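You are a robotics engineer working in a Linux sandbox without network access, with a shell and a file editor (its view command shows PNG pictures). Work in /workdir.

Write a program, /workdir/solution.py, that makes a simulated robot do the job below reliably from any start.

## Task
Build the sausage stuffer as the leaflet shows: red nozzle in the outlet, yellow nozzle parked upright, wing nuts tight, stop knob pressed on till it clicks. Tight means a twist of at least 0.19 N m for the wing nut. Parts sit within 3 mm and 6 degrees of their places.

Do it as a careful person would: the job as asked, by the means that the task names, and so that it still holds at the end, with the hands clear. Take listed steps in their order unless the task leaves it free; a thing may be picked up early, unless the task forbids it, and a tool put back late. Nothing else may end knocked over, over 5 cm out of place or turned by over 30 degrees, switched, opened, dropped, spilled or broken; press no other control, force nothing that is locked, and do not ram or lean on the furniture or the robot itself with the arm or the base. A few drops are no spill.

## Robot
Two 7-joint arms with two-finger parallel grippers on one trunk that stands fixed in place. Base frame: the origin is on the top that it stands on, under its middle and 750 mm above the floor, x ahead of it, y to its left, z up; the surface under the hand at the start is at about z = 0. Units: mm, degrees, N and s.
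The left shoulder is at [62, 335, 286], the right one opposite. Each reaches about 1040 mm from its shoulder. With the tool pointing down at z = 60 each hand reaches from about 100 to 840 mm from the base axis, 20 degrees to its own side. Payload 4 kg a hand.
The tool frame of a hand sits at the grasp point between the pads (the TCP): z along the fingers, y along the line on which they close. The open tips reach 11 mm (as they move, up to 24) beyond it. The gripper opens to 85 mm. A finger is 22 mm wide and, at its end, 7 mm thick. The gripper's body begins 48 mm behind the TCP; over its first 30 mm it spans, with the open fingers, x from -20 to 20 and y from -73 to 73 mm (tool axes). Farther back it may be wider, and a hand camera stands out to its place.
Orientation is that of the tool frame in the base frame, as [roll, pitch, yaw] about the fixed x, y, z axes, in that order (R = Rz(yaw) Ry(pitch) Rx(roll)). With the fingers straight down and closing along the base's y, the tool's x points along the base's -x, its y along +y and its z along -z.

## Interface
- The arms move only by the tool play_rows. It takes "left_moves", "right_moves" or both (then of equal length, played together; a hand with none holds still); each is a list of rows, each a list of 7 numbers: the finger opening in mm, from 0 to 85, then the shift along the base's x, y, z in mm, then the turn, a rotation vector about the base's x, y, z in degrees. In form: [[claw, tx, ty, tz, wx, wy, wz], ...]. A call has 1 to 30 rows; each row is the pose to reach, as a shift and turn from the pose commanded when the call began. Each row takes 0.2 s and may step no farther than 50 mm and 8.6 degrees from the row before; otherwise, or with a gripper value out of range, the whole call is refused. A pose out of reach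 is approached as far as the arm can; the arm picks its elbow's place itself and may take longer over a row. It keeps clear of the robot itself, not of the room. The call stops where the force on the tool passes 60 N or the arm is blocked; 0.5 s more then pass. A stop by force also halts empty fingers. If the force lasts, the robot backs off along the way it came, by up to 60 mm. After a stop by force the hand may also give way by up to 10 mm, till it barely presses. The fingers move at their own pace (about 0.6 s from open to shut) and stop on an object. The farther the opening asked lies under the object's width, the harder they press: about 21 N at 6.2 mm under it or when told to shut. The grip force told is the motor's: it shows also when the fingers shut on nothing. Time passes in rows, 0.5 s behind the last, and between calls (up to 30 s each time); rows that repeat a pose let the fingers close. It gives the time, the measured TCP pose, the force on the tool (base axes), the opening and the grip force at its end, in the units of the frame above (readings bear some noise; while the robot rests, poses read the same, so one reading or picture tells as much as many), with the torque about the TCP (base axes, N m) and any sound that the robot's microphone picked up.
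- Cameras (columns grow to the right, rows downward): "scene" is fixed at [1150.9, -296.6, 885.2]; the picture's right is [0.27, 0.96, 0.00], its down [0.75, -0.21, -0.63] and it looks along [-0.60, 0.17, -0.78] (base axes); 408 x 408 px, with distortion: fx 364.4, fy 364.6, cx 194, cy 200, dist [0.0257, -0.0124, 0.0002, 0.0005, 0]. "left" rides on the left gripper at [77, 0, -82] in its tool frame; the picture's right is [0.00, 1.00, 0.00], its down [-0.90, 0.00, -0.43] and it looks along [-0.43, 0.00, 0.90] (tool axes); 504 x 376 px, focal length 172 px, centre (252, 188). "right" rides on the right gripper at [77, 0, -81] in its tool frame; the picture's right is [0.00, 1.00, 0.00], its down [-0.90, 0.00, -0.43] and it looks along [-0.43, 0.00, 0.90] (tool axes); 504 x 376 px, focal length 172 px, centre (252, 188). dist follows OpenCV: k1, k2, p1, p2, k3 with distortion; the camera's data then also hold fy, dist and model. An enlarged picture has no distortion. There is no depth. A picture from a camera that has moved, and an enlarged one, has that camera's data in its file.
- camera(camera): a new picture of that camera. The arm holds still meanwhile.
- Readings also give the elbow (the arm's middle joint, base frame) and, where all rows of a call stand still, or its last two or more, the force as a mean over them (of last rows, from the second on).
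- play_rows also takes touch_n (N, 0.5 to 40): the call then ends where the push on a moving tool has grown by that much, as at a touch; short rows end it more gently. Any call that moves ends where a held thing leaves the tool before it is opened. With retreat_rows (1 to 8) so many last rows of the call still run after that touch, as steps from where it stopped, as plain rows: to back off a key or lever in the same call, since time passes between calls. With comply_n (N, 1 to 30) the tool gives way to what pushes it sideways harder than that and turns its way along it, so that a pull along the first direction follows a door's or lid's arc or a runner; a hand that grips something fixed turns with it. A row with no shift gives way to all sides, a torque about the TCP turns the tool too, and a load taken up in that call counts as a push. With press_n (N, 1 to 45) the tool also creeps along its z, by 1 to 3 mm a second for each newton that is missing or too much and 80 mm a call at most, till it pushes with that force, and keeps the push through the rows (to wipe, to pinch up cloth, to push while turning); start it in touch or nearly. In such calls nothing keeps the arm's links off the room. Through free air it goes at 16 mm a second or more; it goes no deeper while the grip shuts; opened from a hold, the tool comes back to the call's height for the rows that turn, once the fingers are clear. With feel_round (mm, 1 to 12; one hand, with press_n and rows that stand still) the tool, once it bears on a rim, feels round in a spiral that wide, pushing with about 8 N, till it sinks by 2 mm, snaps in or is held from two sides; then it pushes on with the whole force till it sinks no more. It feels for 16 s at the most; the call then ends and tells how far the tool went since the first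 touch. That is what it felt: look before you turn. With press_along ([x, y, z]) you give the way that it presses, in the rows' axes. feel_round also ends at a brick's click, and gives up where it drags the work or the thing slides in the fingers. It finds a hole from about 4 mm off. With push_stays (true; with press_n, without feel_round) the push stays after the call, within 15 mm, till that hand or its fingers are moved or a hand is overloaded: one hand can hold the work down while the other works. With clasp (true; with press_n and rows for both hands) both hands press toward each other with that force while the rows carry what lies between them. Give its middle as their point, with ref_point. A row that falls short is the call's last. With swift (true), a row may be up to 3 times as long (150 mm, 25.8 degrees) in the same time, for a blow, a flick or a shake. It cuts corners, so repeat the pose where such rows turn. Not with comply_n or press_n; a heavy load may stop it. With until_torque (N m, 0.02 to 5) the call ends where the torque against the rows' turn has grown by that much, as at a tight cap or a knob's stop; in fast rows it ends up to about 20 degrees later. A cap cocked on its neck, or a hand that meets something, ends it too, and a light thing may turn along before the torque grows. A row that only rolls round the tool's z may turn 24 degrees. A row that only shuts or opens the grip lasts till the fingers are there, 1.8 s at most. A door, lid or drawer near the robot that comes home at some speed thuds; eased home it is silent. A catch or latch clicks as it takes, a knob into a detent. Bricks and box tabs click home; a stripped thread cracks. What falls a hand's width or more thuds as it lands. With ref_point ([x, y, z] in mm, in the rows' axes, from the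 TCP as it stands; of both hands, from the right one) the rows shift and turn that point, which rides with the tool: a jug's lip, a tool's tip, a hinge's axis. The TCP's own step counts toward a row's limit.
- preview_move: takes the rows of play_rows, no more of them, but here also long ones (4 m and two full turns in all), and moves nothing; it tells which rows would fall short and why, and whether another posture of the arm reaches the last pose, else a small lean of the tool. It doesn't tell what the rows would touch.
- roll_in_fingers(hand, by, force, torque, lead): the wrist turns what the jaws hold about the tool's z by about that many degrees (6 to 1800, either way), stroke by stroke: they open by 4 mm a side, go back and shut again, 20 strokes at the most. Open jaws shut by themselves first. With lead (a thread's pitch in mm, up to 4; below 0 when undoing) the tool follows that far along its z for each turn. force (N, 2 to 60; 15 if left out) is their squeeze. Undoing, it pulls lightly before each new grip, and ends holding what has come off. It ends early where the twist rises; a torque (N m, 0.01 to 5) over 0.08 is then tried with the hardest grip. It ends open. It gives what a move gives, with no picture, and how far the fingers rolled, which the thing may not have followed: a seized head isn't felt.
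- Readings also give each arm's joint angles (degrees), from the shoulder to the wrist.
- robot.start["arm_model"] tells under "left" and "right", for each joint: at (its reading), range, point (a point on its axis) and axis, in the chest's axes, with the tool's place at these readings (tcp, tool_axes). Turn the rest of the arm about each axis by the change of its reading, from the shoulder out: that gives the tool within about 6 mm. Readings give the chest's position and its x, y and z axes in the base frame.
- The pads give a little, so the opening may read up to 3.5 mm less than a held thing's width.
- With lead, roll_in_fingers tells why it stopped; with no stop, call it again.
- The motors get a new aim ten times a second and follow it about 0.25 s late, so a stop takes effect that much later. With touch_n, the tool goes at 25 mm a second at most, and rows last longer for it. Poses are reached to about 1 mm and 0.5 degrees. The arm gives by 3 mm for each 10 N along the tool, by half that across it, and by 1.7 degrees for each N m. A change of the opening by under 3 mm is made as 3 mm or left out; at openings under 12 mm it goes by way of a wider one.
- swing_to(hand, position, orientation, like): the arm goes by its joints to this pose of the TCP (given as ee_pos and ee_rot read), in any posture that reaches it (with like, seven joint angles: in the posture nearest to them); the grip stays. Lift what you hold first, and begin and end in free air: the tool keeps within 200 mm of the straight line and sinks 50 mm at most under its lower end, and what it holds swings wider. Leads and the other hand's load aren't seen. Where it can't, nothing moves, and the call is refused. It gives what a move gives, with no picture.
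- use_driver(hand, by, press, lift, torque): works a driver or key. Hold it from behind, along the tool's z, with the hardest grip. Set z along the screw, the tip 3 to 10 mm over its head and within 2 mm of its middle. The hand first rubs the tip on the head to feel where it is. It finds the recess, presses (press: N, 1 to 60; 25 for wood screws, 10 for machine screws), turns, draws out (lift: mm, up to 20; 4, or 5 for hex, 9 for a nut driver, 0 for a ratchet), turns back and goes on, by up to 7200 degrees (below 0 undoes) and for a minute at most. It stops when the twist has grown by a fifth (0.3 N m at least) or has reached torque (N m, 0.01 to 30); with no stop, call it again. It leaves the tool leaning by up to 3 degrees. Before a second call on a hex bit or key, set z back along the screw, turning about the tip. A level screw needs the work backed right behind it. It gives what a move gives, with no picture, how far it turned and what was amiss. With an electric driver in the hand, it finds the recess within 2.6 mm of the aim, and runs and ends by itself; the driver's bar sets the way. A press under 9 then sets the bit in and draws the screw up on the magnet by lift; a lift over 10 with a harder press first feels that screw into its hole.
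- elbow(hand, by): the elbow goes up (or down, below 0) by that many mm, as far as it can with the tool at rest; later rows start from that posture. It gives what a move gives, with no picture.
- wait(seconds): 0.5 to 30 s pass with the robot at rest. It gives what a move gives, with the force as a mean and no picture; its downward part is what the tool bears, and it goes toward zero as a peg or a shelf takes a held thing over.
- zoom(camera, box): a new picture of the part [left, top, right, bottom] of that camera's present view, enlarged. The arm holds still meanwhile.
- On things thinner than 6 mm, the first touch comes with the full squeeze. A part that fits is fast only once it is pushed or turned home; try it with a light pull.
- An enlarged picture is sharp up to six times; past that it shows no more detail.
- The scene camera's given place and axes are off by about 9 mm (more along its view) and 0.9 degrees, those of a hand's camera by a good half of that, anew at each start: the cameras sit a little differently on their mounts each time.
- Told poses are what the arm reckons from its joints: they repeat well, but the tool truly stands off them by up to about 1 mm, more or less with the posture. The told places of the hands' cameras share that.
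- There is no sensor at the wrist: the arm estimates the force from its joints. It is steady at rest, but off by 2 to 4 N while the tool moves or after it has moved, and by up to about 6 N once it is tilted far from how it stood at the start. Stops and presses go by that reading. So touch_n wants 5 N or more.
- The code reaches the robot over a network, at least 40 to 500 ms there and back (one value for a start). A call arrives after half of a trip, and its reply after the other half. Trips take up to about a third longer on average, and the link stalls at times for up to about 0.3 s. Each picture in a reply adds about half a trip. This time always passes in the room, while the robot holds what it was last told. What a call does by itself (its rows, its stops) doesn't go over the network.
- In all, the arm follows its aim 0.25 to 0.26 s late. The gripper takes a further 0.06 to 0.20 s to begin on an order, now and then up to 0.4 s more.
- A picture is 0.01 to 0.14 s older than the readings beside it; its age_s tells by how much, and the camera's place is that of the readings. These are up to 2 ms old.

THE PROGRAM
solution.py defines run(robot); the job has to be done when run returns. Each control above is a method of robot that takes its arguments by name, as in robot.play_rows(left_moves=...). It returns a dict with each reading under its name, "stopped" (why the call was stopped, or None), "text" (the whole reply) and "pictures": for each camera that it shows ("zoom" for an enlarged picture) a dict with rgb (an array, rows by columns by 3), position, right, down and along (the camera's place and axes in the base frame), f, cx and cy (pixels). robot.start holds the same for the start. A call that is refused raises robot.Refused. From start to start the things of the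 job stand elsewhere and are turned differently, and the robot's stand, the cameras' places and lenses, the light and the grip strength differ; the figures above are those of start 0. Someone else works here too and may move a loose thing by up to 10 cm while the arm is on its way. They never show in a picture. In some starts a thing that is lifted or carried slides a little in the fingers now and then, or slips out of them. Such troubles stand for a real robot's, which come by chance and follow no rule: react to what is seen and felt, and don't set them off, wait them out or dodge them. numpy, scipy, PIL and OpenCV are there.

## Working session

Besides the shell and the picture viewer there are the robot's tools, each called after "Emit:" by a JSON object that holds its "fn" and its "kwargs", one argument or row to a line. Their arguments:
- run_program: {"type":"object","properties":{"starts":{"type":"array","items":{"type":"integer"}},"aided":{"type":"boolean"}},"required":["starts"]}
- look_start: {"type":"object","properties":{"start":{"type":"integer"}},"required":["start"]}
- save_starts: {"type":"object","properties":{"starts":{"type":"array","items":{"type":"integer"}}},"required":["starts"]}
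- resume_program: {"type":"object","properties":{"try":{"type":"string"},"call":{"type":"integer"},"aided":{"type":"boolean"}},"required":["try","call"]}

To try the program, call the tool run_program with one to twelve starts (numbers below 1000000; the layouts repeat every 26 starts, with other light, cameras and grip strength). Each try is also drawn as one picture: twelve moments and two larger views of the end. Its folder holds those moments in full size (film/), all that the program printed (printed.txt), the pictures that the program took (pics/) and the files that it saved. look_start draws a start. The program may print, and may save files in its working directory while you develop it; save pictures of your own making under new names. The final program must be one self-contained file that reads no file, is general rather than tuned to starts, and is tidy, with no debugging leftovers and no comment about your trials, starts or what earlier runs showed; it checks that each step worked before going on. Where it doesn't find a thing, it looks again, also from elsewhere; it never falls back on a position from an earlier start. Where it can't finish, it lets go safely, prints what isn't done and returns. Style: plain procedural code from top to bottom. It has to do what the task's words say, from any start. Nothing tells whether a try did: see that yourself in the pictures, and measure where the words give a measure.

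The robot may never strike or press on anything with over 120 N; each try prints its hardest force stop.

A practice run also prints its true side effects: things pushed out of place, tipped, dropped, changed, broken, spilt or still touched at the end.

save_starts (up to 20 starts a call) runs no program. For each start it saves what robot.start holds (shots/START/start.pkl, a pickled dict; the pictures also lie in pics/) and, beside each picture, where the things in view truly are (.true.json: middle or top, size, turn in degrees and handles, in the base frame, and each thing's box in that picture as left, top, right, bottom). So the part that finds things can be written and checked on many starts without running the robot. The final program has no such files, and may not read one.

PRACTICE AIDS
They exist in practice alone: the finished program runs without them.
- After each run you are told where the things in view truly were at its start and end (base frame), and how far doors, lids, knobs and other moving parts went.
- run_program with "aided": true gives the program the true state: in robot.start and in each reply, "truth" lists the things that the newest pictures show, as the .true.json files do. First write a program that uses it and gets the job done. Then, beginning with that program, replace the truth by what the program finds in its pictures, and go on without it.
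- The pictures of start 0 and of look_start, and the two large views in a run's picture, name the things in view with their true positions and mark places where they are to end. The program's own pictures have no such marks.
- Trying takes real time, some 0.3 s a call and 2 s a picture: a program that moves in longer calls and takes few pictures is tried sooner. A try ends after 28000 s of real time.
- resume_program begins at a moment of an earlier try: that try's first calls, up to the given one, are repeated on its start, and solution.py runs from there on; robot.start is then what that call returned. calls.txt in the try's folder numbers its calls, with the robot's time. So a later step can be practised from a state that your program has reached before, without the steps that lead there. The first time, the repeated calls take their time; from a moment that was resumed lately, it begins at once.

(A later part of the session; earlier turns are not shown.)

```bash
cd /workdir; sed -n 1150,1700p solution.py
```

```text
    inward = unit((SHOULDERS[hand] - arm_joints(hand, T)[1]) * [1, 1, 0])
    pulls = (shift(*inward * k * way) @ T for k in range(0, 300, 10) for way in (1, -1))
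    return next((pose for pose in pulls if strain(hand, pose) < 0.9), T)


def route(hand, goal):
    """The lowest clear way to a tool pose, if any: up, across and down, with a step aside at either end if need be."""
    start, carried = aimed(hand), load(hand)
    opening = width(hand) if carried else STATE["opening"][hand]

    def clear(poses):
        return clearances(hand, poses, opening, carried=carried).min()

    def open_above(T, need):
        """A pose near T from which the way up is clear."""
        steps = [np.zeros(3)] + [-T[:3, 2] * back for back in (60, 130, 220)]
        steps += [apply(turn(z=side), [reach, 0, 10]) for reach in (25, 55, 90) for side in range(0, 360, 45)]
        best = (-1e9, T)
        for pose in (shift(*step) @ T for step in steps):
            if best[0] < need and strain(hand, pose) <= max(1, strain(hand, T)):
                poses = spaced(straight(T, pose), 12) + spaced(straight(pose, raised(hand, pose, 290)), 18)
                best = max(best, (clear(poses), pose), key=lambda option: option[0])
        return best[1]

    need_up, need_down = (min(clear([T]) - 1.5, 6) for T in (start, goal))
    best = (-1e9, None)
    for aside in (False, True):
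        first, last = (open_above(start, need_up), open_above(goal, need_down)) if aside else (start, goal)
        for height in np.arange(min(first[2, 3], last[2, 3]), 520, 25):
            A, B = (raised(hand, T, height) if height > T[2, 3] else T for T in (first, last))
            ways = (straight(start, first), straight(first, A), swung(hand, A, B),
                    straight(B, last), straight(last, goal))
            leave, up, across, down, enter = (spaced(way, 18, 10) for way in ways)
            excess = max(strain(hand, T) for T in up + across + down) - max(1.05, strain(hand, start))
            if excess > 0.3:
                continue
            need = 20 if norm((B - A)[:3, 3]) > 40 or extent(ways[2])[1] > 20 else min(need_up, need_down)
            spare = clear(across[::4]) - need
            if spare > -19:
                ends = 3 * min(clear(leave + up) - need_up, clear(down + enter) - need_down)
                spare = min(clear(across) - need, ends, -40 * excess)
            if spare >= 0:
                return ways
            if spare > best[0]:
                best = spare, ways
    return best[1] if best[0] > -14 else None


def follow(hand, ways):
    """Takes a hand along some ways through free air."""
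    if not ways:
        raise Trouble(f"the {hand} hand has no clear way")
    legs = [eased(way, 34 if load(hand) else 44) for way in ways]
    whole = sum(legs, [])
    for rows in [whole] if len(whole) < 30 else legs:
        if rows and not play(hand, rows + rows[-1:]):
            break
    if STATE["reading"]["stopped"]:
        raise Trouble(f"the {hand} hand was stopped on its way: {STATE['reading']['stopped']}")
    trust_reading(hand)


def parked(hand):
    """The pose, high and off to its own side, at which a hand waits."""
    side = 1 if hand == "left" else -1
    return shift(380, 610 * side, 400) @ pointing_down(30 * side)


def awkward(hand):
    """Whether an arm has drifted far from its plain posture."""
    joints = STATE["reading"][hand + "_joint angles"]
    return abs(joints[0]) > 130 or joints[1] < -15 or abs(joints[2]) > 100 or abs(joints[6]) > 172


def swing_home(hand):
    """Lifts a hand and swings the arm into its plain posture, elbow up, at its parking place."""
    glide(hand, raised(hand, aimed(hand), 400), 40)
    T = parked(hand)
    ask("swing_to", hand=hand, position=T[:3, 3].tolist(), like=[0, 15, 0, 80, 0, 85, 0],
        orientation=Rotation.from_matrix(T[:3, :3]).as_euler("xyz", degrees=True).tolist())
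    STATE["aimed"][hand] = tool(hand)


def unwind(hand):
    """Gets an arm out of a cramped posture. If it can't rise, its wrist is first turned back and its elbow raised."""
    for stuck in (False, True):
        if stuck and tool(hand)[2, 3] < 340:
            wound = STATE["reading"][hand + "_joint angles"][6] * (1 if hand == "left" else -1)
            play(hand, rolled(aimed(hand), -wound / 3, 7))
            ask("elbow", hand=hand, by=200)
        if tool(hand)[2, 3] < 340:
            follow(hand, route(hand, raised(hand, aimed(hand), 400)))
    swing_home(hand)


def park(hand):
    STATE["active"] = hand
    travel(hand, parked(hand))
    STATE["active"] = None


def travel(hand, goal):
    """Takes a hand through free air to a pose; the other hand is parked first."""
    if STATE["active"] not in (None, hand):
        park(STATE["active"])
    STATE["active"] = hand
    for attempt in range(4):
        if attempt == 2 or (attempt == 0 and awkward(hand)):
            unwind(hand)
        follow(hand, route(hand, goal) or route(hand, parked(hand)))
        if norm((tool(hand) - goal)[:3, 3]) < 4 and norm(rotvec(tool(hand) @ inv(goal))) < 2:
            return
    raise Trouble(f"the {hand} hand fell short of its aim")


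def glide(hand, goal, step=25):
    """A short straight move through free air."""
    if play(hand, eased(straight(aimed(hand), goal), step) + [goal]):
        trust_reading(hand)


def creep(hand, goal, step, push):
    """A slow straight move that ends early where the force on the tool grows by push. Tells whether it arrived."""
    for _ in range(4):
        before = tool(hand)
        if play(hand, spaced(straight(aimed(hand), goal), step, 3), touch_n=push):
            return True
        if norm((tool(hand) - before)[:3, 3]) < 0.6:
            break
    return False


# ---------------------------------------------------------------- choosing grips

SPINS = [turn(z=angle) for angle in range(0, 360, 15)]
HALF_TURNS = [np.eye(4), turn(z=180)]
LEANS = (0, 15, 30, 45, 60)
BOTH_WAYS = (0, 15, -15, 30, -30, 45, -45)


def grips(point, approach, closing, span, bite, tilts=(0,), spare=14, cost=0.0):
    """Grips that pinch span mm at a point of a part, the tips going bite mm past it, tilted about the closing line.

    Those that have the camera below the part, once it is stood up, cost more."""
    frame = shift(*point)
    frame[:3, :3] = np.column_stack([np.cross(closing, approach), closing, approach])
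    found = []
    for tilt, flip in product(tilts, HALF_TURNS):
        T = frame @ turn(y=tilt) @ shift(z=bite - tip_reach(span)) @ flip
        extra = 2 * (abs(tilt) > 65 and T[2, 0] < 0)
        found.append(dict(pose=T, span=span, opening=min(span + spare, 85), cost=cost + abs(tilt) / 25 + extra))
    return found


def hub_grips(roll):
    """Grips across the crank's hub that come from the side of its arm, rolled about the hub's axis."""
    approach, closing = apply(turn(z=roll), [Y, X])
    return grips((0, 0, 10), approach, closing, 26, 5.5, (0, 15, -15, 30, -30), 12, (roll % 180 > 0) / 3)


GRIPS = {  # those with which a part can go to its place
    "gasket": grips((0, 40, 3), -Z, Y, 7, 2.4, (0,), 17),
    "barrel": grips((0, 0, 105), -Z, Y, 80, 10, LEANS),
    "piston": grips((0, 0, 170), -Z, Y, 11.8, 13, LEANS, 22),
    "head": grips((0, 0, 40), -Z, Y, 42, 12, BOTH_WAYS),
    "washer": grips((0, 0, 2), -Z, Y, 23, 4.5) + grips((0, 0, 2), -Z, Y, 23, 2.7, cost=3),
    "nut": grips((0, 0, 6), -Z, X, 18, 4.5, (0,), 14) + grips((0, 0, 6), -Z, X, 18, 4.5, (0,), 7, 1),
    "knob": grips((0, 0, 12), -Z, Y, 26, 4, (0, 15, 30)),
    "crank": [grip for roll in (0, 12, -12, 180, 168, 192) for grip in hub_grips(roll)]
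    + grips((0, 0, 12), X, Y, 26, 5.5, (0, 15, -15), 12),
    "red nozzle": grips((0, 0, 62), -X, Y, 21.6, 7, BOTH_WAYS),
    "fork": grips((0, 0, 60), -Z, Y, 26, 9, BOTH_WAYS) + grips((0, 0, 48), -Z, Y, 26, -4.7, (45, -45), cost=4)
    + grips((0, 0, 50), -Z, Y, 26, -1.4, (60, -60), cost=4),
    "yellow nozzle": grips((0, 0, 102), -Z, Y, 13, 12, LEANS, 20),
}
SPARE_GRIPS = {  # further ones, to fetch a part nearer or to stand it up
    "gasket": grips((0, 40, 3), -Z, Y, 7, -1, (15, -15, 30, -30), 18),
    "barrel": grips((0, 0, 70), -Z, Y, 80, 8, (45, 60, 90)) + grips((0, 39, 110), -Z, Y, 2.4, 12, BOTH_WAYS, 22, 1),
    "piston": grips((0, 0, 80), -Z, Y, 11.8, 9, (45, 60, 75, 100), 22),
    "head": [],
    "washer": grips((0, 0, 2), -Z, Y, 23, 0, (15, 30)),
    "nut": grips((0, 0, 7), -Z, X, 18, 3, BOTH_WAYS[1:] + (60, -60, 90, -90, 120, -120, 145, -145, 180))
    + [grip for y in (14, -14) for grip in grips((0, y, 17), -Z, X, 4, 3, (0, 20, -20, 40, -40, 60, -60), 12, 1)],
    "knob": grips((0, 0, 12), -Z, Y, 26, 4, (45, 60, 75, 90, 120, 145)),
    "crank": [grip for side in (Y, -Y) for grip in grips((50, 0, 26), side, Z, 5.5, 5, BOTH_WAYS, 16, 1)],
    "red nozzle": [],
    "fork": grips((0, 0, 28), -Z, Y, 48, 2.6, (90, -90), 12),
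    "yellow nozzle": grips((0, 0, 72), -Z, Y, 13, 5, (45, 60, 75, 97), 20),
}
WING_GRIPS = (  # tilt, height, bite and cost of grips across the wings of a nut that lies on its side
    (90, 7, 8.8, 0), (75, 8, 7.3, 2), (60, 10, 5.7, 5), (45, 12, 4.0, 8), (120, 19, 5.7, 4))


def all_grips(thing):
    """Every grip on a thing. A nut that lies on its side is also taken across its wings, or else along its bore."""
    found = GRIPS[thing["kind"]] + SPARE_GRIPS[thing["kind"]]
    up = placed(thing, tools())[2, :3]
    if thing["kind"] == "nut" and abs(up[0]) > 0.8:
        level = unit(np.cross(Z, up))
        span = np.abs(level) @ [4, 38, 0]
        for tilt, height, bite, cost in WING_GRIPS:
            found = found + grips((0, 0, height), -Z, level, span, bite, (tilt, -tilt), 12, cost)
        found = found + grips((0, 0, 10), np.cross(Z, level), Z, 20, 7, (0, 20, -20), 12, 12)
    return found


def rolled_up(nut):
    """The pose of a nut that lay on its side, once fingers shutting across its wings have rolled it onto one."""
    T = nut["pose"]
    up, axis = T[2, :2], T[:3, 2]
    tipped = shift(*-6 * axis) @ about(T[:3, 3], turn(*33 * np.cross(axis, Z))) @ T
    return tipped @ turn(z=heading(up) - heading(np.sign(up) * [0.36, 0.93]))


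def symmetries(kind):
    """The spins about its own z that leave a thing as it is."""
    return SPINS if kind in ROUND else HALF_TURNS if kind in ("nut", "fork") else [np.eye(4)]


def middle(thing):
    return apply(placed(thing, tools()), np.mean(bounds(thing), axis=0))


def spun_like(T, side):
    """The pose T, spun about its own z till its x comes as near as it can to the direction side."""
    return T @ turn(z=heading(side @ T[:3, :2]))


def facing_up(thing):
    """A thing's pose; a round one is spun so that the side from which it is gripped is on top."""
    return spun_like(thing["pose"], Z) if thing["kind"] in ROUND else thing["pose"]


def pose_cost(hand, poses, opening, skip=(), slack=0.0):
    """How unwelcome a set of tool poses is: for strain, lean and things nearby. None where they can't be taken."""
    lean = angle_between(poses[0][:3, 2], -Z)
    if lean > 66:
        return None
    worst = np.max([strains(hand, T) for T in poses], axis=0)
    if worst.max() > 1:
        return None
    room = clearances(hand, poses, opening, skip)
    if room.min() < -slack:
        return None
    return 2 * worst @ worst + (lean / 35) ** 2 + 2 * np.exp(-room / 5).sum()


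def best_of(options):
    """The cheapest of some options that begin with their cost; a cost of None rules an option out."""
    return min((option for option in options if option[0] is not None), key=lambda option: option[0], default=None)


def best_pick(hand, thing, grip):
    """The cost of taking a thing with a grip, and the thing's pose (spun by its symmetry) that it is best taken at."""
    poses = [facing_up(thing) @ spin for spin in symmetries(thing["kind"])]
    return best_of((pose_cost(hand, [T @ grip["pose"] @ shift(z=back) for back in (0, -20, -45)], grip["opening"],
                              slack=STATE["slack"]), T) for T in poses)


def best_put(hand, thing, grip, goals, back, slack=0.0):
    """The cost of setting a thing down with a grip, coming from back, and the best of the (cost, pose) goals."""
    ways = [[shift(*back * share) @ T @ grip["pose"] for share in (0, 0.5, 1)] for _, T in goals]
    costs = [pose_cost(hand, poses, grip["span"] + 8, [thing], slack) for poses in ways]
    return best_of((cost + extra, T) for cost, (extra, T) in zip(costs, goals) if cost is not None)


def choose(thing, allowed, goals, back):
    """The hand, grip and pick pose with which a thing is best taken to one of the goals; None if there is none."""
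    best = None
    for grip, hand in product(sorted(allowed, key=lambda grip: grip["cost"]), HANDS):
        cost = grip["cost"] + (0.3 if STATE["active"] not in (None, hand) else 0)
        if best and cost > best["cost"] - 0.5:
            continue
        pick = best_pick(hand, thing, grip)
        put = pick and best_put(hand, thing, grip, goals, back)
        if put and (not best or cost + pick[0] + put[0] < best["cost"]):
            best = dict(cost=cost + pick[0] + put[0], hand=hand, grip=grip, pick=pick[1])
    return best


def free_spots(thing):
    """Some (cost, place) where a thing can be set down on the board: within easy reach, and off the stuffer."""
    radius = min(size(thing), 60)
    places = board_plane(-radius, 25).reshape(-1, 3)
    room = np.min([distance(other["shape"], apply(inv(other["pose"]), places + height * Z)) for height in (8, 70)
                   for other in WORLD.values() if other is not thing and other["kind"] != "board"], axis=0) - radius
    reach = np.max([abs(norm((places - SHOULDERS[hand])[:, :2]) - 480) for hand in HANDS], axis=0)
    u, v, _ = apply(inv(WORLD["bed"]["pose"]), places).T
    lane = ramp(np.hypot(u - np.clip(u, -60, 200), v), 150, 90)
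    cost = np.where(room > 12, reach / 60 + 6 * np.exp(-room / 25) + 6 * lane, np.inf)
    spots = []
    while len(spots) < 7 and np.isfinite(cost.min()):
        spots.append((cost.min() / 3, places[np.argmin(cost)]))
        cost[norm(places - spots[-1][1]) < 80] = np.inf
    return spots


def rest_goals(thing, ways, lift=0):
    """The (cost, pose) goals that have a thing just over a free spot, lying in one of the ways, facing any side."""
    return [(cost + 3 * k, resting(thing["kind"], spin @ R, spot, floor_under(spot) + 3 + lift))
            for cost, spot in free_spots(thing) for k, R in enumerate(ways) for spin in SPINS[::2]]


def leaning_goals(thing):
    """Sets of goals, the best first, that have a held thing as near its usual way up as the hand can lean."""
    held, usual = shift(*-thing["pose"][:3, 3]) @ thing["pose"], RESTS[thing["kind"]][0][2, :3]
    ways = [(pointing_down(0) @ turn(y=lean) @ held, lift) for lean in BOTH_WAYS + (60, -60) for lift in (0, 5, 10, 24)]
    ways.sort(key=lambda way: angle_between(way[0][2, :3], usual) + 2.5 * way[1])
    return (rest_goals(thing, [R], lift) for R, lift in ways)


# ---------------------------------------------------------------- getting to know the scene

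PARTS = ("head", "barrel", "piston", "crank", "red nozzle", "yellow nozzle", "gasket", "fork",
         "washer 1", "washer 2", "knob", "nut 1", "nut 2")
SWEEPS = {  # for each twist of the camera, where along the board it stops for pictures
    0: (-360, -180, 0, 180, 360), 55: (-430, -270, -90, 90, 270, 430), -55: (-400, -200, 0, 200, 400)}


def kind_of(name):
    return name.rstrip(" 12")


def wake(robot):
    """Notes where the cameras ride and brings both arms into their plain posture."""
    STATE["robot"], STATE["reading"] = robot, robot.start
    for hand in HANDS:
        CAMERAS[hand] = dict(shape=[], pose=np.eye(4))
        pic = as_picture(hand, robot.start["pictures"][hand])
        STATE["mount"][hand] = inv(tool(hand)) @ pic["told"], pic["f"], pic["centre"], np.array(pic["rgb"].shape[1::-1])
    for hand in HANDS:
        swing_home(hand)


def over(hand, point, height, side):
    """A tool pose whose camera, on the side given as a heading, looks down on a point from about that height."""
    return raised(hand, shift(*point) @ pointing_down(side) @ shift(0.1 * height - 77, 0, 82 - height), 0)


def nearer_hand(point):
    return min(HANDS, key=lambda hand: norm((point - SHOULDERS[hand])[:2]) - 100 * (hand == STATE["active"]))


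def view_pads(hand):
    """Sets a hand's camera roughly right by its own pads. Gives the pictures and the pads as a thing."""
    pics = [look(hand, apply(tool(hand), [0, side * (width(hand) / 2 + 4), -6]), 30) for side in (-1, 1)]
    return pics, calibrate_on_pads(hand, pics)


def find_bed(hand):
    """Looks for the stuffer's bed from high above, at one place of the table after the other."""
    plane = lattice((120, -650), (950, 650), 6) + BOARD_THICK * Z
    for point in ((450, 0, 0), (450, 280, 0), (400, -180, 0), (620, 100, 0)):
        travel(hand, over(hand, point, 500, -20))
        bed, sure = find("bed", [look(hand, point, 320)], plane)
        if sure > LIKELY:
            WORLD["bed"] = dict(bed, seat=np.eye(4))
            return
    raise Trouble("the stuffer's bed was not found")


def calibrate(hand, pad_pics, pads):
    """Sets a hand's camera right by its own pads and by the bed seen from two sides."""
    bed, pics = WORLD["bed"], []
    centre = apply(bed["pose"], [15, 0, 60])
    for side in (-35, 35):
        T = shift(*bed["pose"][:3, 3]) @ pointing_down(heading(centre - SHOULDERS[hand]) + side)
        travel(hand, raised(hand, T, 345))
        pics.append(look(hand, centre, 120))
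    narrow_down(bed, pics, 16, (X, Y), None, Z, 8)
    fit([([bed], [5, 5, 2, 0.05, 0.05, 2]), ([CAMERAS[hand]], [1, 1, 1, 0.5, 0.5, 0.5]), ([pads], [0.05] * 6)],
        pad_pics + pics, (3, 2, 1, 0.5, 0.25, 0.15))
    bed["pose"] = shift(*bed["pose"][:3, 3]) @ turn(z=heading(bed["pose"][:3, 0]))
    if match(bed, pics) < LIKELY:
        raise Trouble(f"the {hand} camera does not show the bed where it was found")


def share_of(hand, stops):
    """Those of some stops along the board that lie nearer to this hand."""
    frame = WORLD.get("board", WORLD["bed"])["pose"]
    return [along for along in stops if nearer_hand(apply(frame, [along, 0, 0])) == hand]


def survey(hand, stops, twist=0):
    """Close and wide pictures from above of the board and its surroundings, taken at stops along its length."""
    frame, close, wide = WORLD.get("board", WORLD["bed"])["pose"], [], []
    side = min((wrap(heading(way * frame[:3, 1])) for way in (-1, 1)), key=abs)
    for along in stops:
        travel(hand, over(hand, apply(frame, [along, -45, 0]), 470, side + twist))
        close += [look(hand, apply(frame, [along, across, 0]), 155) for across in (-150, 60)]
        wide.append(look(hand, frame[:3, 3], 2000))
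    return close, wide


def find_parts(pics):
    """Finds the parts in pictures of the whole board. A weak find of a small part counts only after all clear ones."""
    for first_round, name in product((True, False), PARTS):
        small = kind_of(name) in SMALL
        if name not in WORLD and (first_round or small):
            thing, sure = find(kind_of(name), pics, board_plane())
            if sure > (0.8 if small and first_round else LIKELY):
                tipped = thing["pose"][2, 2] < 0.99
                WORLD[name] = dict(thing, doubtful=(sure < 0.8 or tipped) if small else sure < 0.65)


def explore():
    """Sets both cameras right and finds the bed, the board, the leaflet and the parts."""
    close, wide, stops = [], [], set(SWEEPS[0])
    WORLD.clear()
    for hand in HANDS:
        travel(hand, over(hand, (450, 0, 0), 500, -20 if hand == "left" else 20))
        CAMERAS[hand]["pose"] = np.eye(4)
        pads = view_pads(hand)
        if "bed" not in WORLD:
            find_bed(hand)
        calibrate(hand, *pads)
        mine = share_of(hand, stops) if hand == HANDS[0] else list(stops)
        stops -= set(mine)
        more = survey(hand, sorted(mine, key=abs))
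        close, wide = close + more[0], wide + more[1]
    board, sure = find_board(wide)
    if sure < LIKELY:
        raise Trouble("the board was not found")
    WORLD["board"], WORLD["holders"] = board, new_thing("holders", board["pose"])
    leaflet, sure = find("leaflet", wide, board_plane(400, 10))
    if sure > LIKELY:
        WORLD["leaflet"] = leaflet
    find_parts(close)


def search_views(last):
    """Sets of pictures, taken as they are needed: round a part's last place, then of the board from several sides."""
    if last is not None:
        point, hand, pics = last * [1, 1, 0], nearer_hand(last), []
        for twist in (-30, 30):
            travel(hand, over(hand, point, 440, heading(point - SHOULDERS[hand]) + twist))
            pics.append(look(hand, point, 170))
        yield pics
    for twist, stops in SWEEPS.items():
        shares = {hand: share_of(hand, stops) for hand in HANDS}
        yield [pic for hand in HANDS for pic in survey(hand, shares[hand], twist)[0]]


def search(name, pics, not_at):
    """Searches pictures for a part and looks at each likely place from near by. Tells whether it was found."""
    for _ in range(3):
        thing, sure = find(kind_of(name), pics, board_plane(), not_at)
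        if sure < 0.4:
            break
        WORLD[name] = thing
        if look_closer(name):
            return True
        not_at.append(STATE["last seen"].pop(name))
    return False


def forget(name):
    """Takes a part out of the model, so that it is searched for."""
    STATE["last seen"][name] = middle(WORLD.pop(name))


# ---------------------------------------------------------------- close looks

def best_view(point, earlier):
    """The hand and tool pose for a near view of a point, from off the stuffer and unlike the earlier pictures."""
    outward = (point - WORLD["bed"]["pose"][:3, 3]) * [1, 1, 0]
    outward = outward / max(40, norm(outward) / 2.4)
    sights = [(pic["pose"][:3, 3] - point) * [1, 1, 0] for pic in earlier]
    options = []
    for hand, side, height in product(HANDS, range(0, 360, 30), (115, 260)):
        T = raised(hand, shift(*point) @ pointing_down(side) @ shift(80, 0, -height), 0)
        cost = pose_cost(hand, [T], 85)
        if cost is not None:
            alike = sum(np.exp(-angle_between(T[:3, 0], sight) / 40) for sight in sights)
            far = norm(apply(inv(T), point) - [-80, 0, 115])
            cost = cost + 5 * alike + far / 20 - T[:3, 0] @ outward + 0.7 * (hand != STATE["active"])
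            options.append((cost, hand, T))
    if not options:
        raise Trouble("no camera gets a view of it")
    _, hand, T = best_of(options)
    STATE["opening"][hand] = 85
    return hand, T


def near_views(thing):
    """Pictures of a thing's place from near by and from two sides."""
    pics = []
    for _ in range(2):
        hand, T = best_view(middle(thing), pics)
        travel(hand, T)
        pics.append(look(hand, middle(thing), size(thing) + 35))
    return pics


def look_closer(name):
    """Looks for a part from near by, where it is thought to be. Tells whether it is there."""
    spot, pics = middle(WORLD[name]), near_views(WORLD[name])
    thing = WORLD.pop(name)
    sure = 0 if thing["kind"] in SMALL else settle(thing, pics, 10)
    if sure < 0.7:
        thing, sure = find(thing["kind"], pics, board_plane(), near=spot)
    if sure > LIKELY:
        WORLD[name] = dict(thing, doubtful=False)
    else:
        STATE["last seen"][name] = spot
    return name in WORLD


def best_fit(thing, pics, options):
    """Keeps that of some (bonus, pose) options which the pictures bear out best. Gives its match."""
    scored = []
    for bonus, thing["pose"] in options:
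        scored.append((match(thing, pics) + bonus, bonus, thing["pose"]))
    score, bonus, thing["pose"] = max(scored, key=lambda option: option[0])
    return score - bonus


def at_rest(thing, eye):
    """The poses, seen alike from the eye, in which a thing lies on the floor or its holder."""
    kind, T = thing["kind"], thing["pose"]
    centre, up, usual = middle(thing), T[2, :3], RESTS[kind][0][2, :3]
    if kind in ROUND:
        usual = apply(turn(z=heading(up) - heading(usual)), usual)
    if angle_between(up, usual) < 6 and kind != "fork":
        T = about(centre, tip_onto(T[:3, :3] @ usual, Z)) @ T
    ray = (eye - centre) / (eye - centre)[2]
    rises = [floor - lowest(kind, T) for floor in floors_for(kind, centre)]
    return [shift(*ray * rise) @ T for rise in rises if abs(rise) < 14]


def settle(thing, pics, reach):
    """Fits a thing that lies about to close pictures of it. Gives the match."""
    options = []
    for bonus, thing["pose"] in [(0.0, thing["pose"])] + [(0.05, T) for T in at_rest(thing, aim(pics[0]))]:
        narrow_down(thing, pics, reach, (X, Y), middle(thing), Z, reach)
        fit([([thing], [1.5, 1.5, 0.5, 0.6, 0.6, 3])], pics, (0.6, 0.35, 0.2))
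        options += [(bonus, T) for T in look_alikes(thing)]
    if best_fit(thing, pics, options) < 1:
        fit([([thing], [3, 3, 3, 8, 8, 8])], pics, (1.5, 1, 0.7, 0.5, 0.3, 0.2))
        options.append((-0.08, thing["pose"]))
    return best_fit(thing, pics, options)


def settle_held(thing, pics):
    """Fits the pose of a thing in the fingers, where it may have slid or swung. Gives the match."""
    start, sigma = thing["pose"], [0.6, 0.4, 0.6, 0.8, 1.5, 0.8]
    fit([([thing], sigma)], pics, (0.8, 0.5, 0.3, 0.2))
    options = [(0.0, thing["pose"])]
    covered = thing["kind"] == "nut" and width(thing["hand"]) < 8  # held by a wing, it hardly shows past the pads
    for good, reach, swing, bonus in ((1.05, 4, 5, -0.06), (0.8, 14, 35, -0.15)):
        if best_fit(thing, pics, options) < good and not covered:
```

```bash
cd /workdir; sed -n 1700,2100p solution.py
```

```text
        if best_fit(thing, pics, options) < good and not covered:
            thing["pose"] = start
            narrow_down(thing, pics, reach, (X, Z), 12 * Z, Y, swing)
            fit([([thing], np.multiply(sigma, 3))], pics, (1, 0.6, 0.35, 0.2, 0.2))
            options.append((bonus, thing["pose"]))
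    return best_fit(thing, pics, options)


def assembly():
    """The bed and the parts that are on it."""
    return [WORLD["bed"]] + [thing for thing in WORLD.values() if "seat" in thing and thing["kind"] != "bed"]


def follow_bed():
    """Moves the parts that are on the bed along with its pose."""
    for thing in assembly():
        thing["pose"] = WORLD["bed"]["pose"] @ thing["seat"]


def fit_bed(pics):
    """Fits the bed, with all that is on it, to pictures. Keeps that, and tells so, if they show it clearly."""
    bed, start = WORLD["bed"], WORLD["bed"]["pose"]
    follow_bed()
    fit([(assembly(), [1.2, 1.2, 0.6, 0.01, 0.01, 0.6])], pics, (1.5, 0.8, 0.4, 0.25))
    if match(bed, pics) > 0.6 and in_view(bed, pics[0]) > 150:
        return True
    bed["pose"] = start
    follow_bed()
    return False


def find_bed_again(hand):
    """Looks at the bed from above; where it has moved, it is searched for."""
    bed, start = WORLD["bed"], WORLD["bed"]["pose"]
    centre = apply(start, [15, 0, 90])
    for side, height, reach in ((0, 345, 10), (50, 380, 110), (-50, 400, 130)):
        T = shift(*start[:3, 3]) @ pointing_down(heading(centre - SHOULDERS[hand]) + side)
        travel(hand, raised(hand, T @ shift(x=-30), height))
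        pics = [look(hand, centre, 130)]
        if fit_bed(pics):
            return
        pics.append(look(hand, centre, 260))
        whole = new_thing("bed", start)
        others = {name: WORLD.pop(name) for name in list(WORLD) if "seat" in WORLD[name]}
        narrow_down(whole, pics, reach, (X, Y), None, Z, reach / 3 + 5)
        WORLD.update(others)
        bed["pose"] = whole["pose"]
        if fit_bed(pics):
            return
        bed["pose"] = start
        follow_bed()
    raise Trouble("the bed does not show where it stood")


def arrive(hand, goal):
    """Takes a hand to a pose at the stuffer, and makes sure where the stuffer stands."""
    goal = inv(WORLD["bed"]["pose"]) @ goal
    travel(hand, WORLD["bed"]["pose"] @ goal)
    if not fit_bed([look(hand, apply(WORLD["bed"]["pose"], [15, 0, 90]), 130)]):
        find_bed_again(hand)
        travel(hand, WORLD["bed"]["pose"] @ goal)


# ---------------------------------------------------------------- the steps of the leaflet

def step(seat, way, stop, beyond, *stations):
    """How a part goes to its seat, all in the bed's frame.

    It comes from the direction way, and the hand brings it to stop mm from the seat, pushing beyond mm further.
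    Each station on the way is (mm from the seat, the thing that it is lined up with, the point looked at, a radius)."""
    return dict(seat=seat, way=way, stop=stop, beyond=beyond, stations=stations)


def rod_steps(kind, height, stop, beyond):
    """The steps for a pair of parts that go onto the two rods."""
    return {f"{kind} {k}": step(shift(0, y, height), Z, stop, beyond, (ROD_TOP + 5 - height, "bed", (0, y, 204), 30))
            for k, y in ((1, ROD_Y), (2, -ROD_Y))}


STEPS = {
    "gasket": step(shift(z=49), Z, 14.5, 0, (22.5, "bed", (0, 0, 62), 55)),
    "barrel": step(shift(z=55), Z, 0, 2, (15, "bed", (0, 0, 100), 85)),
    "piston": step(shift(z=62.2), Z, 0, 2, (121, "barrel", (0, 0, 215), 75)),
    "head": step(shift(z=169.2), Z, 0, 2, (84, "piston", (0, 0, 240), 85), (31, "bed", (0, 0, 200), 90)),
    **rod_steps("washer", 185.2, 4.5, 0),
    **rod_steps("nut", 189.7, 7.5, 2),
    "knob": step(shift(z=235), Z, 1.3, 2, (17, "piston", (0, 0, 250), 35)),
    "crank": step(shift(-54, 0, 203.2) @ turn(y=-90) @ turn(z=180), -X, 0, 2, (38, "head", (-90, 0, 195), 60)),
    "red nozzle": step(shift(OUTLET_X - 25.2, 0, OUTLET_Z) @ ALONG_X, X, 0, 3, (32, "bed", (105, 0, 35), 55)),
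    "fork": step(shift(92.8, 0, 14), Z, 0, 2, (42, "bed", (92, 0, 60), 50)),
    "yellow nozzle": step(shift(72.5, -60.2, 14.3), Z, 0, 2, (20, "bed", (72, -60, 50), 55)),
}
PUSHED_AT = {  # the parts that may need a last push, and where they get it, in their own frames
    "knob": (0, 0, 28), "crank": (-4, 0, 30.2), "red nozzle": (0, 0, 115), "fork": (0, 0, 70),
    "yellow nozzle": (0, 0, 115)}
NUTS = ("nut 1", "nut 2")
PITCH = 1.4  # of the rods' thread


def seat_of(name):
    """The pose in which a part is to end."""
    return WORLD["bed"]["pose"] @ STEPS[name]["seat"]


def way_of(name):
    """The direction from which a part comes to its seat."""
    return WORLD["bed"]["pose"][:3, :3] @ STEPS[name]["way"]


def depth_of(name):
    """How far a part is from its seat along its way."""
    return (placed(WORLD[name], tools()) - seat_of(name))[:3, 3] @ way_of(name)


def approach(name):
    """The (cost, pose) goals at which the hand may let go of a part, and the shift from them to its first station."""
    stop, first = STEPS[name]["stop"], STEPS[name]["stations"][0][0]
    spins = [(0, spin) for spin in (SPINS if name in NUTS else symmetries(kind_of(name)))]
    if name == "crank":
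        spins = [(angle / 15, turn(z=side * angle)) for angle in range(0, 100, 10) for side in (-1, 1)]
    goals = [(cost, shift(*way_of(name) * stop) @ seat_of(name) @ spin) for cost, spin in spins]
    return goals, way_of(name) * (first - stop)


# ---------------------------------------------------------------- taking and setting down

def confirm(name, hand, reach):
    """Corrects the pose of a part that lies about by a close look at it. Gives the correction."""
    thing = WORLD[name]
    before = thing["pose"]
    pics = [look(hand, middle(thing), size(thing) + reach)]
    sure = settle(thing, pics, reach)
    if thing["kind"] in ROUND:
        thing["pose"] = spun_like(thing["pose"], before[:3, 0])
    if sure < 0.55:
        thing["pose"] = before
        forget(name)
        raise Trouble("it is not where it was seen")
    return inv(before) @ thing["pose"]


def take(name, plan):
    """Picks a part up as planned. Tells whether it lay as the plan had it."""
    thing, hand, grip = WORLD[name], plan["hand"], plan["grip"]
    thing["pose"] = plan["pick"]
    STATE["opening"][hand] = grip["opening"]
    travel(hand, thing["pose"] @ grip["pose"] @ shift(z=-50))
    off = confirm(name, hand, 12)
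    if norm(off[:3, 3]) > 3 or norm(rotvec(off)) > 5:
        return False
    goal = thing["pose"] @ grip["pose"]
    glide(hand, goal @ shift(z=-33))
    if not creep(hand, goal, 4, 10) and norm((tool(hand) - goal)[:3, 3]) > 3.5:
        raise Trouble("the open fingers met something")
    confirm(name, hand, 3)
    goal = thing["pose"] @ grip["pose"]
    if norm((tool(hand) - goal)[:3, 3]) > 0.6:
        glide(hand, goal)
    off = inv(tool(hand)) @ goal
    set_fingers(hand, 0)
    if thing["kind"] == "nut" and grip["span"] > 30 > width(hand):
        grip = dict(span=width(hand), pose=inv(rolled_up(thing)) @ goal)
    if not max(grip["span"] - 3.5, EMPTY) < width(hand) < grip["span"] + 2.5:
        thing["doubtful"] = True
        raise Trouble(f"the fingers shut to {width(hand):.0f} mm on it, not to {plan['grip']['span']:.0f}")
    out = way_out(name)
    thing.update(hand=hand, pose=shift(off[0, 3], 0, off[2, 3]) @ inv(grip["pose"]), misfits=0)
    for key in ("seat", "done", "tamps"):
        thing.pop(key, None)
    glide(hand, shift(*out) @ aimed(hand), 10)
    return True


def check_grip(thing):
    """Looks how a part sits in the fingers. Gives that as a grip."""
    hand, before = thing["hand"], thing["pose"]
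    pics = [look(hand, middle(thing), size(thing) + 12)]
    sure = settle_held(thing, pics)
    if sure < 0.35:
        thing["pose"] = before
        raise Trouble("it does not show in the fingers as it was taken")
    return grip_on(thing)


def grip_on(thing):
    """How a held thing sits in the fingers, as a grip."""
    return dict(pose=inv(thing["pose"]), span=width(thing["hand"]))


def let_go(thing):
    """Opens the fingers and draws the hand back."""
    hand = thing["hand"]
    thing.update(hand=None, pose=placed(thing, tools()))
    STATE["aimed"][hand] = tool(hand)
    set_fingers(hand, width(hand) + 11)
    glide(hand, aimed(hand) @ shift(z=-45), 16)


def set_down(name, goals):
    """Sets a held part down on the board. If no goal can be reached, it is let go as upright as can be."""
    thing, hand, put = WORLD[name], WORLD[name]["hand"], None
    for _ in range(3):
        before = thing["pose"]
        pics = [look(hand, middle(thing), size(thing) + 12)]
        sure = settle_held(thing, pics)
        if put and norm((thing["pose"] - before)[:3, 3]) < 2.5 and norm(rotvec(thing["pose"] @ inv(before))) < 4:
            break
        exact = best_put(hand, thing, grip_on(thing), goals, 25 * Z, 2)
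        puts = (best_put(hand, thing, grip_on(thing), others, 25 * Z, 2) for others in leaning_goals(thing))
        put = exact or next(filter(None, puts), None)
        if not put:
            raise Trouble("there is no place to set it down")
        travel(hand, shift(z=25) @ put[1] @ inv(thing["pose"]))
    glide(hand, shift(z=8) @ put[1] @ inv(thing["pose"]))
    creep(hand, shift(z=-5) @ put[1] @ inv(thing["pose"]), 2, 8)
    let_go(thing)
    thing["pose"] = shift(z=floor_under(middle(thing)) - lowest(thing["kind"], thing["pose"])) @ thing["pose"]
    thing["doubtful"] = not exact


def way_out(name):
    """The shift that frees a part from its holder or from the stuffer."""
    return way_of(name) * (STEPS[name]["stations"][0][0] + 10 - depth_of(name)) if "seat" in WORLD[name] else 30 * Z


def fetch(name):
    """Stands a part up at a free spot, or lays it so that this can be done next. Tells whether a grip was free."""
    thing = WORLD[name]
    allowed, goals = all_grips(thing), rest_goals(thing, RESTS[thing["kind"]][:1])
    lying = [(cost + 6, T) for cost, T in rest_goals(thing, [shift(*-thing["pose"][:3, 3]) @ facing_up(thing)])]
    plan = choose(thing, allowed, goals + lying if thing["kind"] in SMALL else goals, 25 * Z)
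    if not plan and thing["kind"] not in SMALL:
        handy = [(hand, grip) for hand, grip in product(HANDS, allowed) if best_put(hand, thing, grip, goals, 25 * Z)]
        goals = []
        for cost, T in lying:
            laid = dict(thing, pose=shift(z=-3.3) @ T)
            goals.append((cost if any(best_pick(hand, laid, grip) for hand, grip in handy) else cost + 20, T))
        plan = choose(thing, allowed, goals, 25 * Z)
    if plan and take(name, plan):
        set_down(name, goals)
    return bool(plan)


def nearest_loose(name, points):
    """The gap from some points to the nearest other part that lies about, and that part."""
    return min(((distance(other["shape"], apply(inv(other["pose"]), points)).min(), key) for key, other in WORLD.items()
                if key in STEPS and key != name and "seat" not in other), default=(1e9, None))


def in_the_way(name):
    """The loose part, if any, that leaves this one or the hand that holds it no room at its place."""
    thing, (goals, back) = WORLD[name], approach(name)
    poses = [shift(*(back + 22 * way_of(name)) * share) @ seat_of(name) for share in (0, 0.5, 1)]
    gap, nearest = nearest_loose(name, np.concatenate([apply(T, skin(thing["kind"], 6)[0]) for T in poses]))
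    puts = (best_put(hand, thing, grip, goals, back) for grip, hand in product(GRIPS[thing["kind"]], HANDS))
    return nearest if gap < 8 or (gap < 90 and not any(puts)) else None


def pick_up(name):
    """Takes a part so that it can go to its place. Where it can't, room is made first, or the part is fetched."""
    first = in_the_way(name)
    plan = None if first else choose(WORLD[name], GRIPS[kind_of(name)], *approach(name))
    first = first or name
    if plan:
        take(name, plan)
    elif not fetch(first):
        gap, neighbour = nearest_loose(first, apply(WORLD[first]["pose"], skin(kind_of(first), 6)[0]))
        if gap > 45 or (neighbour == "fork" and STATE["slack"] < 3) or not fetch(neighbour):
            WORLD[first]["doubtful"] = True
            STATE["slack"] = min(STATE["slack"] + 1.5, 4.5)
            raise Trouble(f"no grip on the {kind_of(first)} is free")


# ---------------------------------------------------------------- putting a part in its place

def line_up(name, goal, station):
    """Holds a part in line with its seat at a station, by pictures that show both. The goal is in the bed's frame."""
    thing, (clear, onto, focus, radius) = WORLD[name], station
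    hand, target = thing["hand"], WORLD[onto]
    for looks in range(5):
        bed, way = WORLD["bed"]["pose"], way_of(name)
        astray = apply(target["seat"] @ inv(STEPS[onto]["seat"]), focus) - focus if onto in STEPS else np.zeros(3)
        wanted = shift(*bed[:3, :3] @ astray + way * (clear - STEPS[name]["stop"])) @ bed @ goal
        if looks and thing["kind"] in ANY_SPIN:
            wanted = spun_like(wanted, placed(thing, tools())[:3, 0])
        T = wanted @ inv(thing["pose"])
        miss, tilt = (placed(thing, tools()) - wanted)[:3, 3], norm(rotvec(tool(hand) @ inv(T)))
        if looks and norm(np.cross(miss, way)) < 0.25 + 0.1 * looks and tilt < 0.7:
            return
        glide(hand, T, 12)
        pics = [look(hand, apply(bed, focus), radius)]
        sure = settle_held(thing, pics)
        fit([([target], [0.7, 0.7, 0.25, 0.01, 0.01, 0.25 if radius > 80 else 0.03])], pics, (1.0, 0.6, 0.35, 0.2))
        target["seat"] = inv(WORLD["bed"]["pose"]) @ target["pose"]
        follow_bed()


def slide(name, depth, beyond):
    """Moves a held part along its way to a depth; where it bears on a rim before that, it feels for the opening."""
    hand, way = WORLD[name]["hand"], way_of(name)
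    for feeling in (False, True):
        if feeling:
            play(hand, [aimed(hand)] * 2, press_n=8, feel_round=4, press_along=(-way).tolist())
        rest = depth_of(name) - depth
        creep(hand, shift(*-way * (rest + beyond)) @ aimed(hand), 2 if rest < 50 else 3.5, 10)
        if depth_of(name) - depth < 2.2:
            return
    raise Trouble(f"it stopped {depth_of(name) - depth:.0f} mm short of its place")


def put_on(name):
    """Brings a held part to its place, lets go, and looks whether it is there."""
    thing, stations = WORLD[name], STEPS[name]["stations"]
    hand = thing["hand"]
    thing["misfits"] += 1
    for arrived in (False, True):
        grip = check_grip(thing) if arrived else grip_on(thing)
        goals, back = approach(name)
        goals = [(cost + arrived * norm(rotvec(T @ inv(placed(thing, tools())))) / 10, T) for cost, T in goals]
        put = best_put(hand, thing, grip, goals, back, 2)
        if not put:
            thing["misfits"] += 2
            raise Trouble("it can't go to its place as it sits in the fingers")
        goal = put[1]
        if name in NUTS:
            goal = spun_like(goal, (pointing_down(heading(goal[:3, 3] - SHOULDERS[hand]) + 90) @ thing["pose"])[:3, 0])
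        ahead = shift(*back + 22 * way_of(name)) @ goal @ inv(thing["pose"])
        if not arrived or norm(rotvec(ahead @ inv(tool(hand)))) > 20:
            arrive(hand, ahead)
    goal = inv(WORLD["bed"]["pose"]) @ goal
    try:
        for station, following in zip(stations, stations[1:] + (None,)):
            line_up(name, goal, station)
            slide(name, *((following[0], 0) if following else (STEPS[name]["stop"], STEPS[name]["beyond"])))
    except Trouble:
        if width(hand) > EMPTY:
            glide(hand, shift(*way_of(name) * (stations[0][0] + 10 - depth_of(name))) @ tool(hand), 8)
        raise
    if name in NUTS:
        play(hand, rolled(aimed(hand), 180), press_n=4)
        thing.update(hand=None, pose=placed(thing, tools()))
        wind_back(name, hand)
        return
    if name == "knob":
        thing["clicked"] = press_home(hand, -Z, 24, 24)
    let_go(thing)
    inspect(name, hand)


def press_home(hand, way, farthest, push):
    """Pushes along a way with up to push newtons. Tells whether a click was heard."""
    STATE["heard"].clear()
    creep(hand, shift(*way * farthest) @ aimed(hand), 1.5 if push > 15 else 0.8, push)
    return any("snap" in sound or "click" in sound for sound in STATE["heard"])


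def tamp(name, push):
    """Pushes a part home along its way with shut fingers: from above with their tips, else with their narrow side."""
    thing, way = WORLD[name], way_of(name)
    upright = way[2] > 0.5
    thing["tamps"] = thing.get("tamps", 0) + 1

    def touching(side):
        point = apply(thing["pose"], PUSHED_AT[name]) + way * (4 if upright else 15)
        return shift(*point) @ pointing_down(side) @ shift(z=-tip_reach(0))

    sides = range(0, 360, 30) if upright else (heading(way), heading(-way))
    options = [(pose_cost(hand, [touching(side)], 0), hand, side) for hand in HANDS for side in sides]
    best = best_of((cost + (hand != STATE["active"]), hand, side) for cost, hand, side in options if cost is not None)
    if not best:
        raise Trouble("no hand gets at it to push it home")
    _, hand, side = best
    STATE["opening"][hand] = 40
    arrive(hand, shift(z=30) @ touching(side))
    play(hand, [aimed(hand)] * 2, 0)
    glide(hand, touching(side), 10)
    clicked = press_home(hand, -way, push if name == "knob" else 4 + depth_of(name) + 1.5, push)
    glide(hand, touching(side), 10)
    glide(hand, shift(z=30) @ touching(side))
    set_fingers(hand, 60)
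    inspect(name, hand)
    return clicked


# ---------------------------------------------------------------- looking whether a part is in its place

def misplacement(name):
    """How far, in mm and degrees, a part is from its seat."""
    thing = WORLD[name]
    seats = [seat_of(name) @ spin for spin in symmetries(thing["kind"])]
    seat = min(seats, key=lambda T: norm(rotvec(inv(T) @ thing["pose"])))
    if thing["kind"] in ANY_SPIN:
        seat = spun_like(seat, thing["pose"][:3, 0])
    off, points = inv(seat) @ thing["pose"], [np.zeros(3), np.mean(bounds(thing), axis=0)]
    return norm(apply(off, points) - points).min(), norm(rotvec(off))


def needs_push(name):
    """Whether a part is in line with its seat and short of it, or, if it is the knob, has not clicked yet."""
    thing = WORLD[name]
    if name not in PUSHED_AT or "seat" not in thing or thing.get("tamps", 0) > 2:
```

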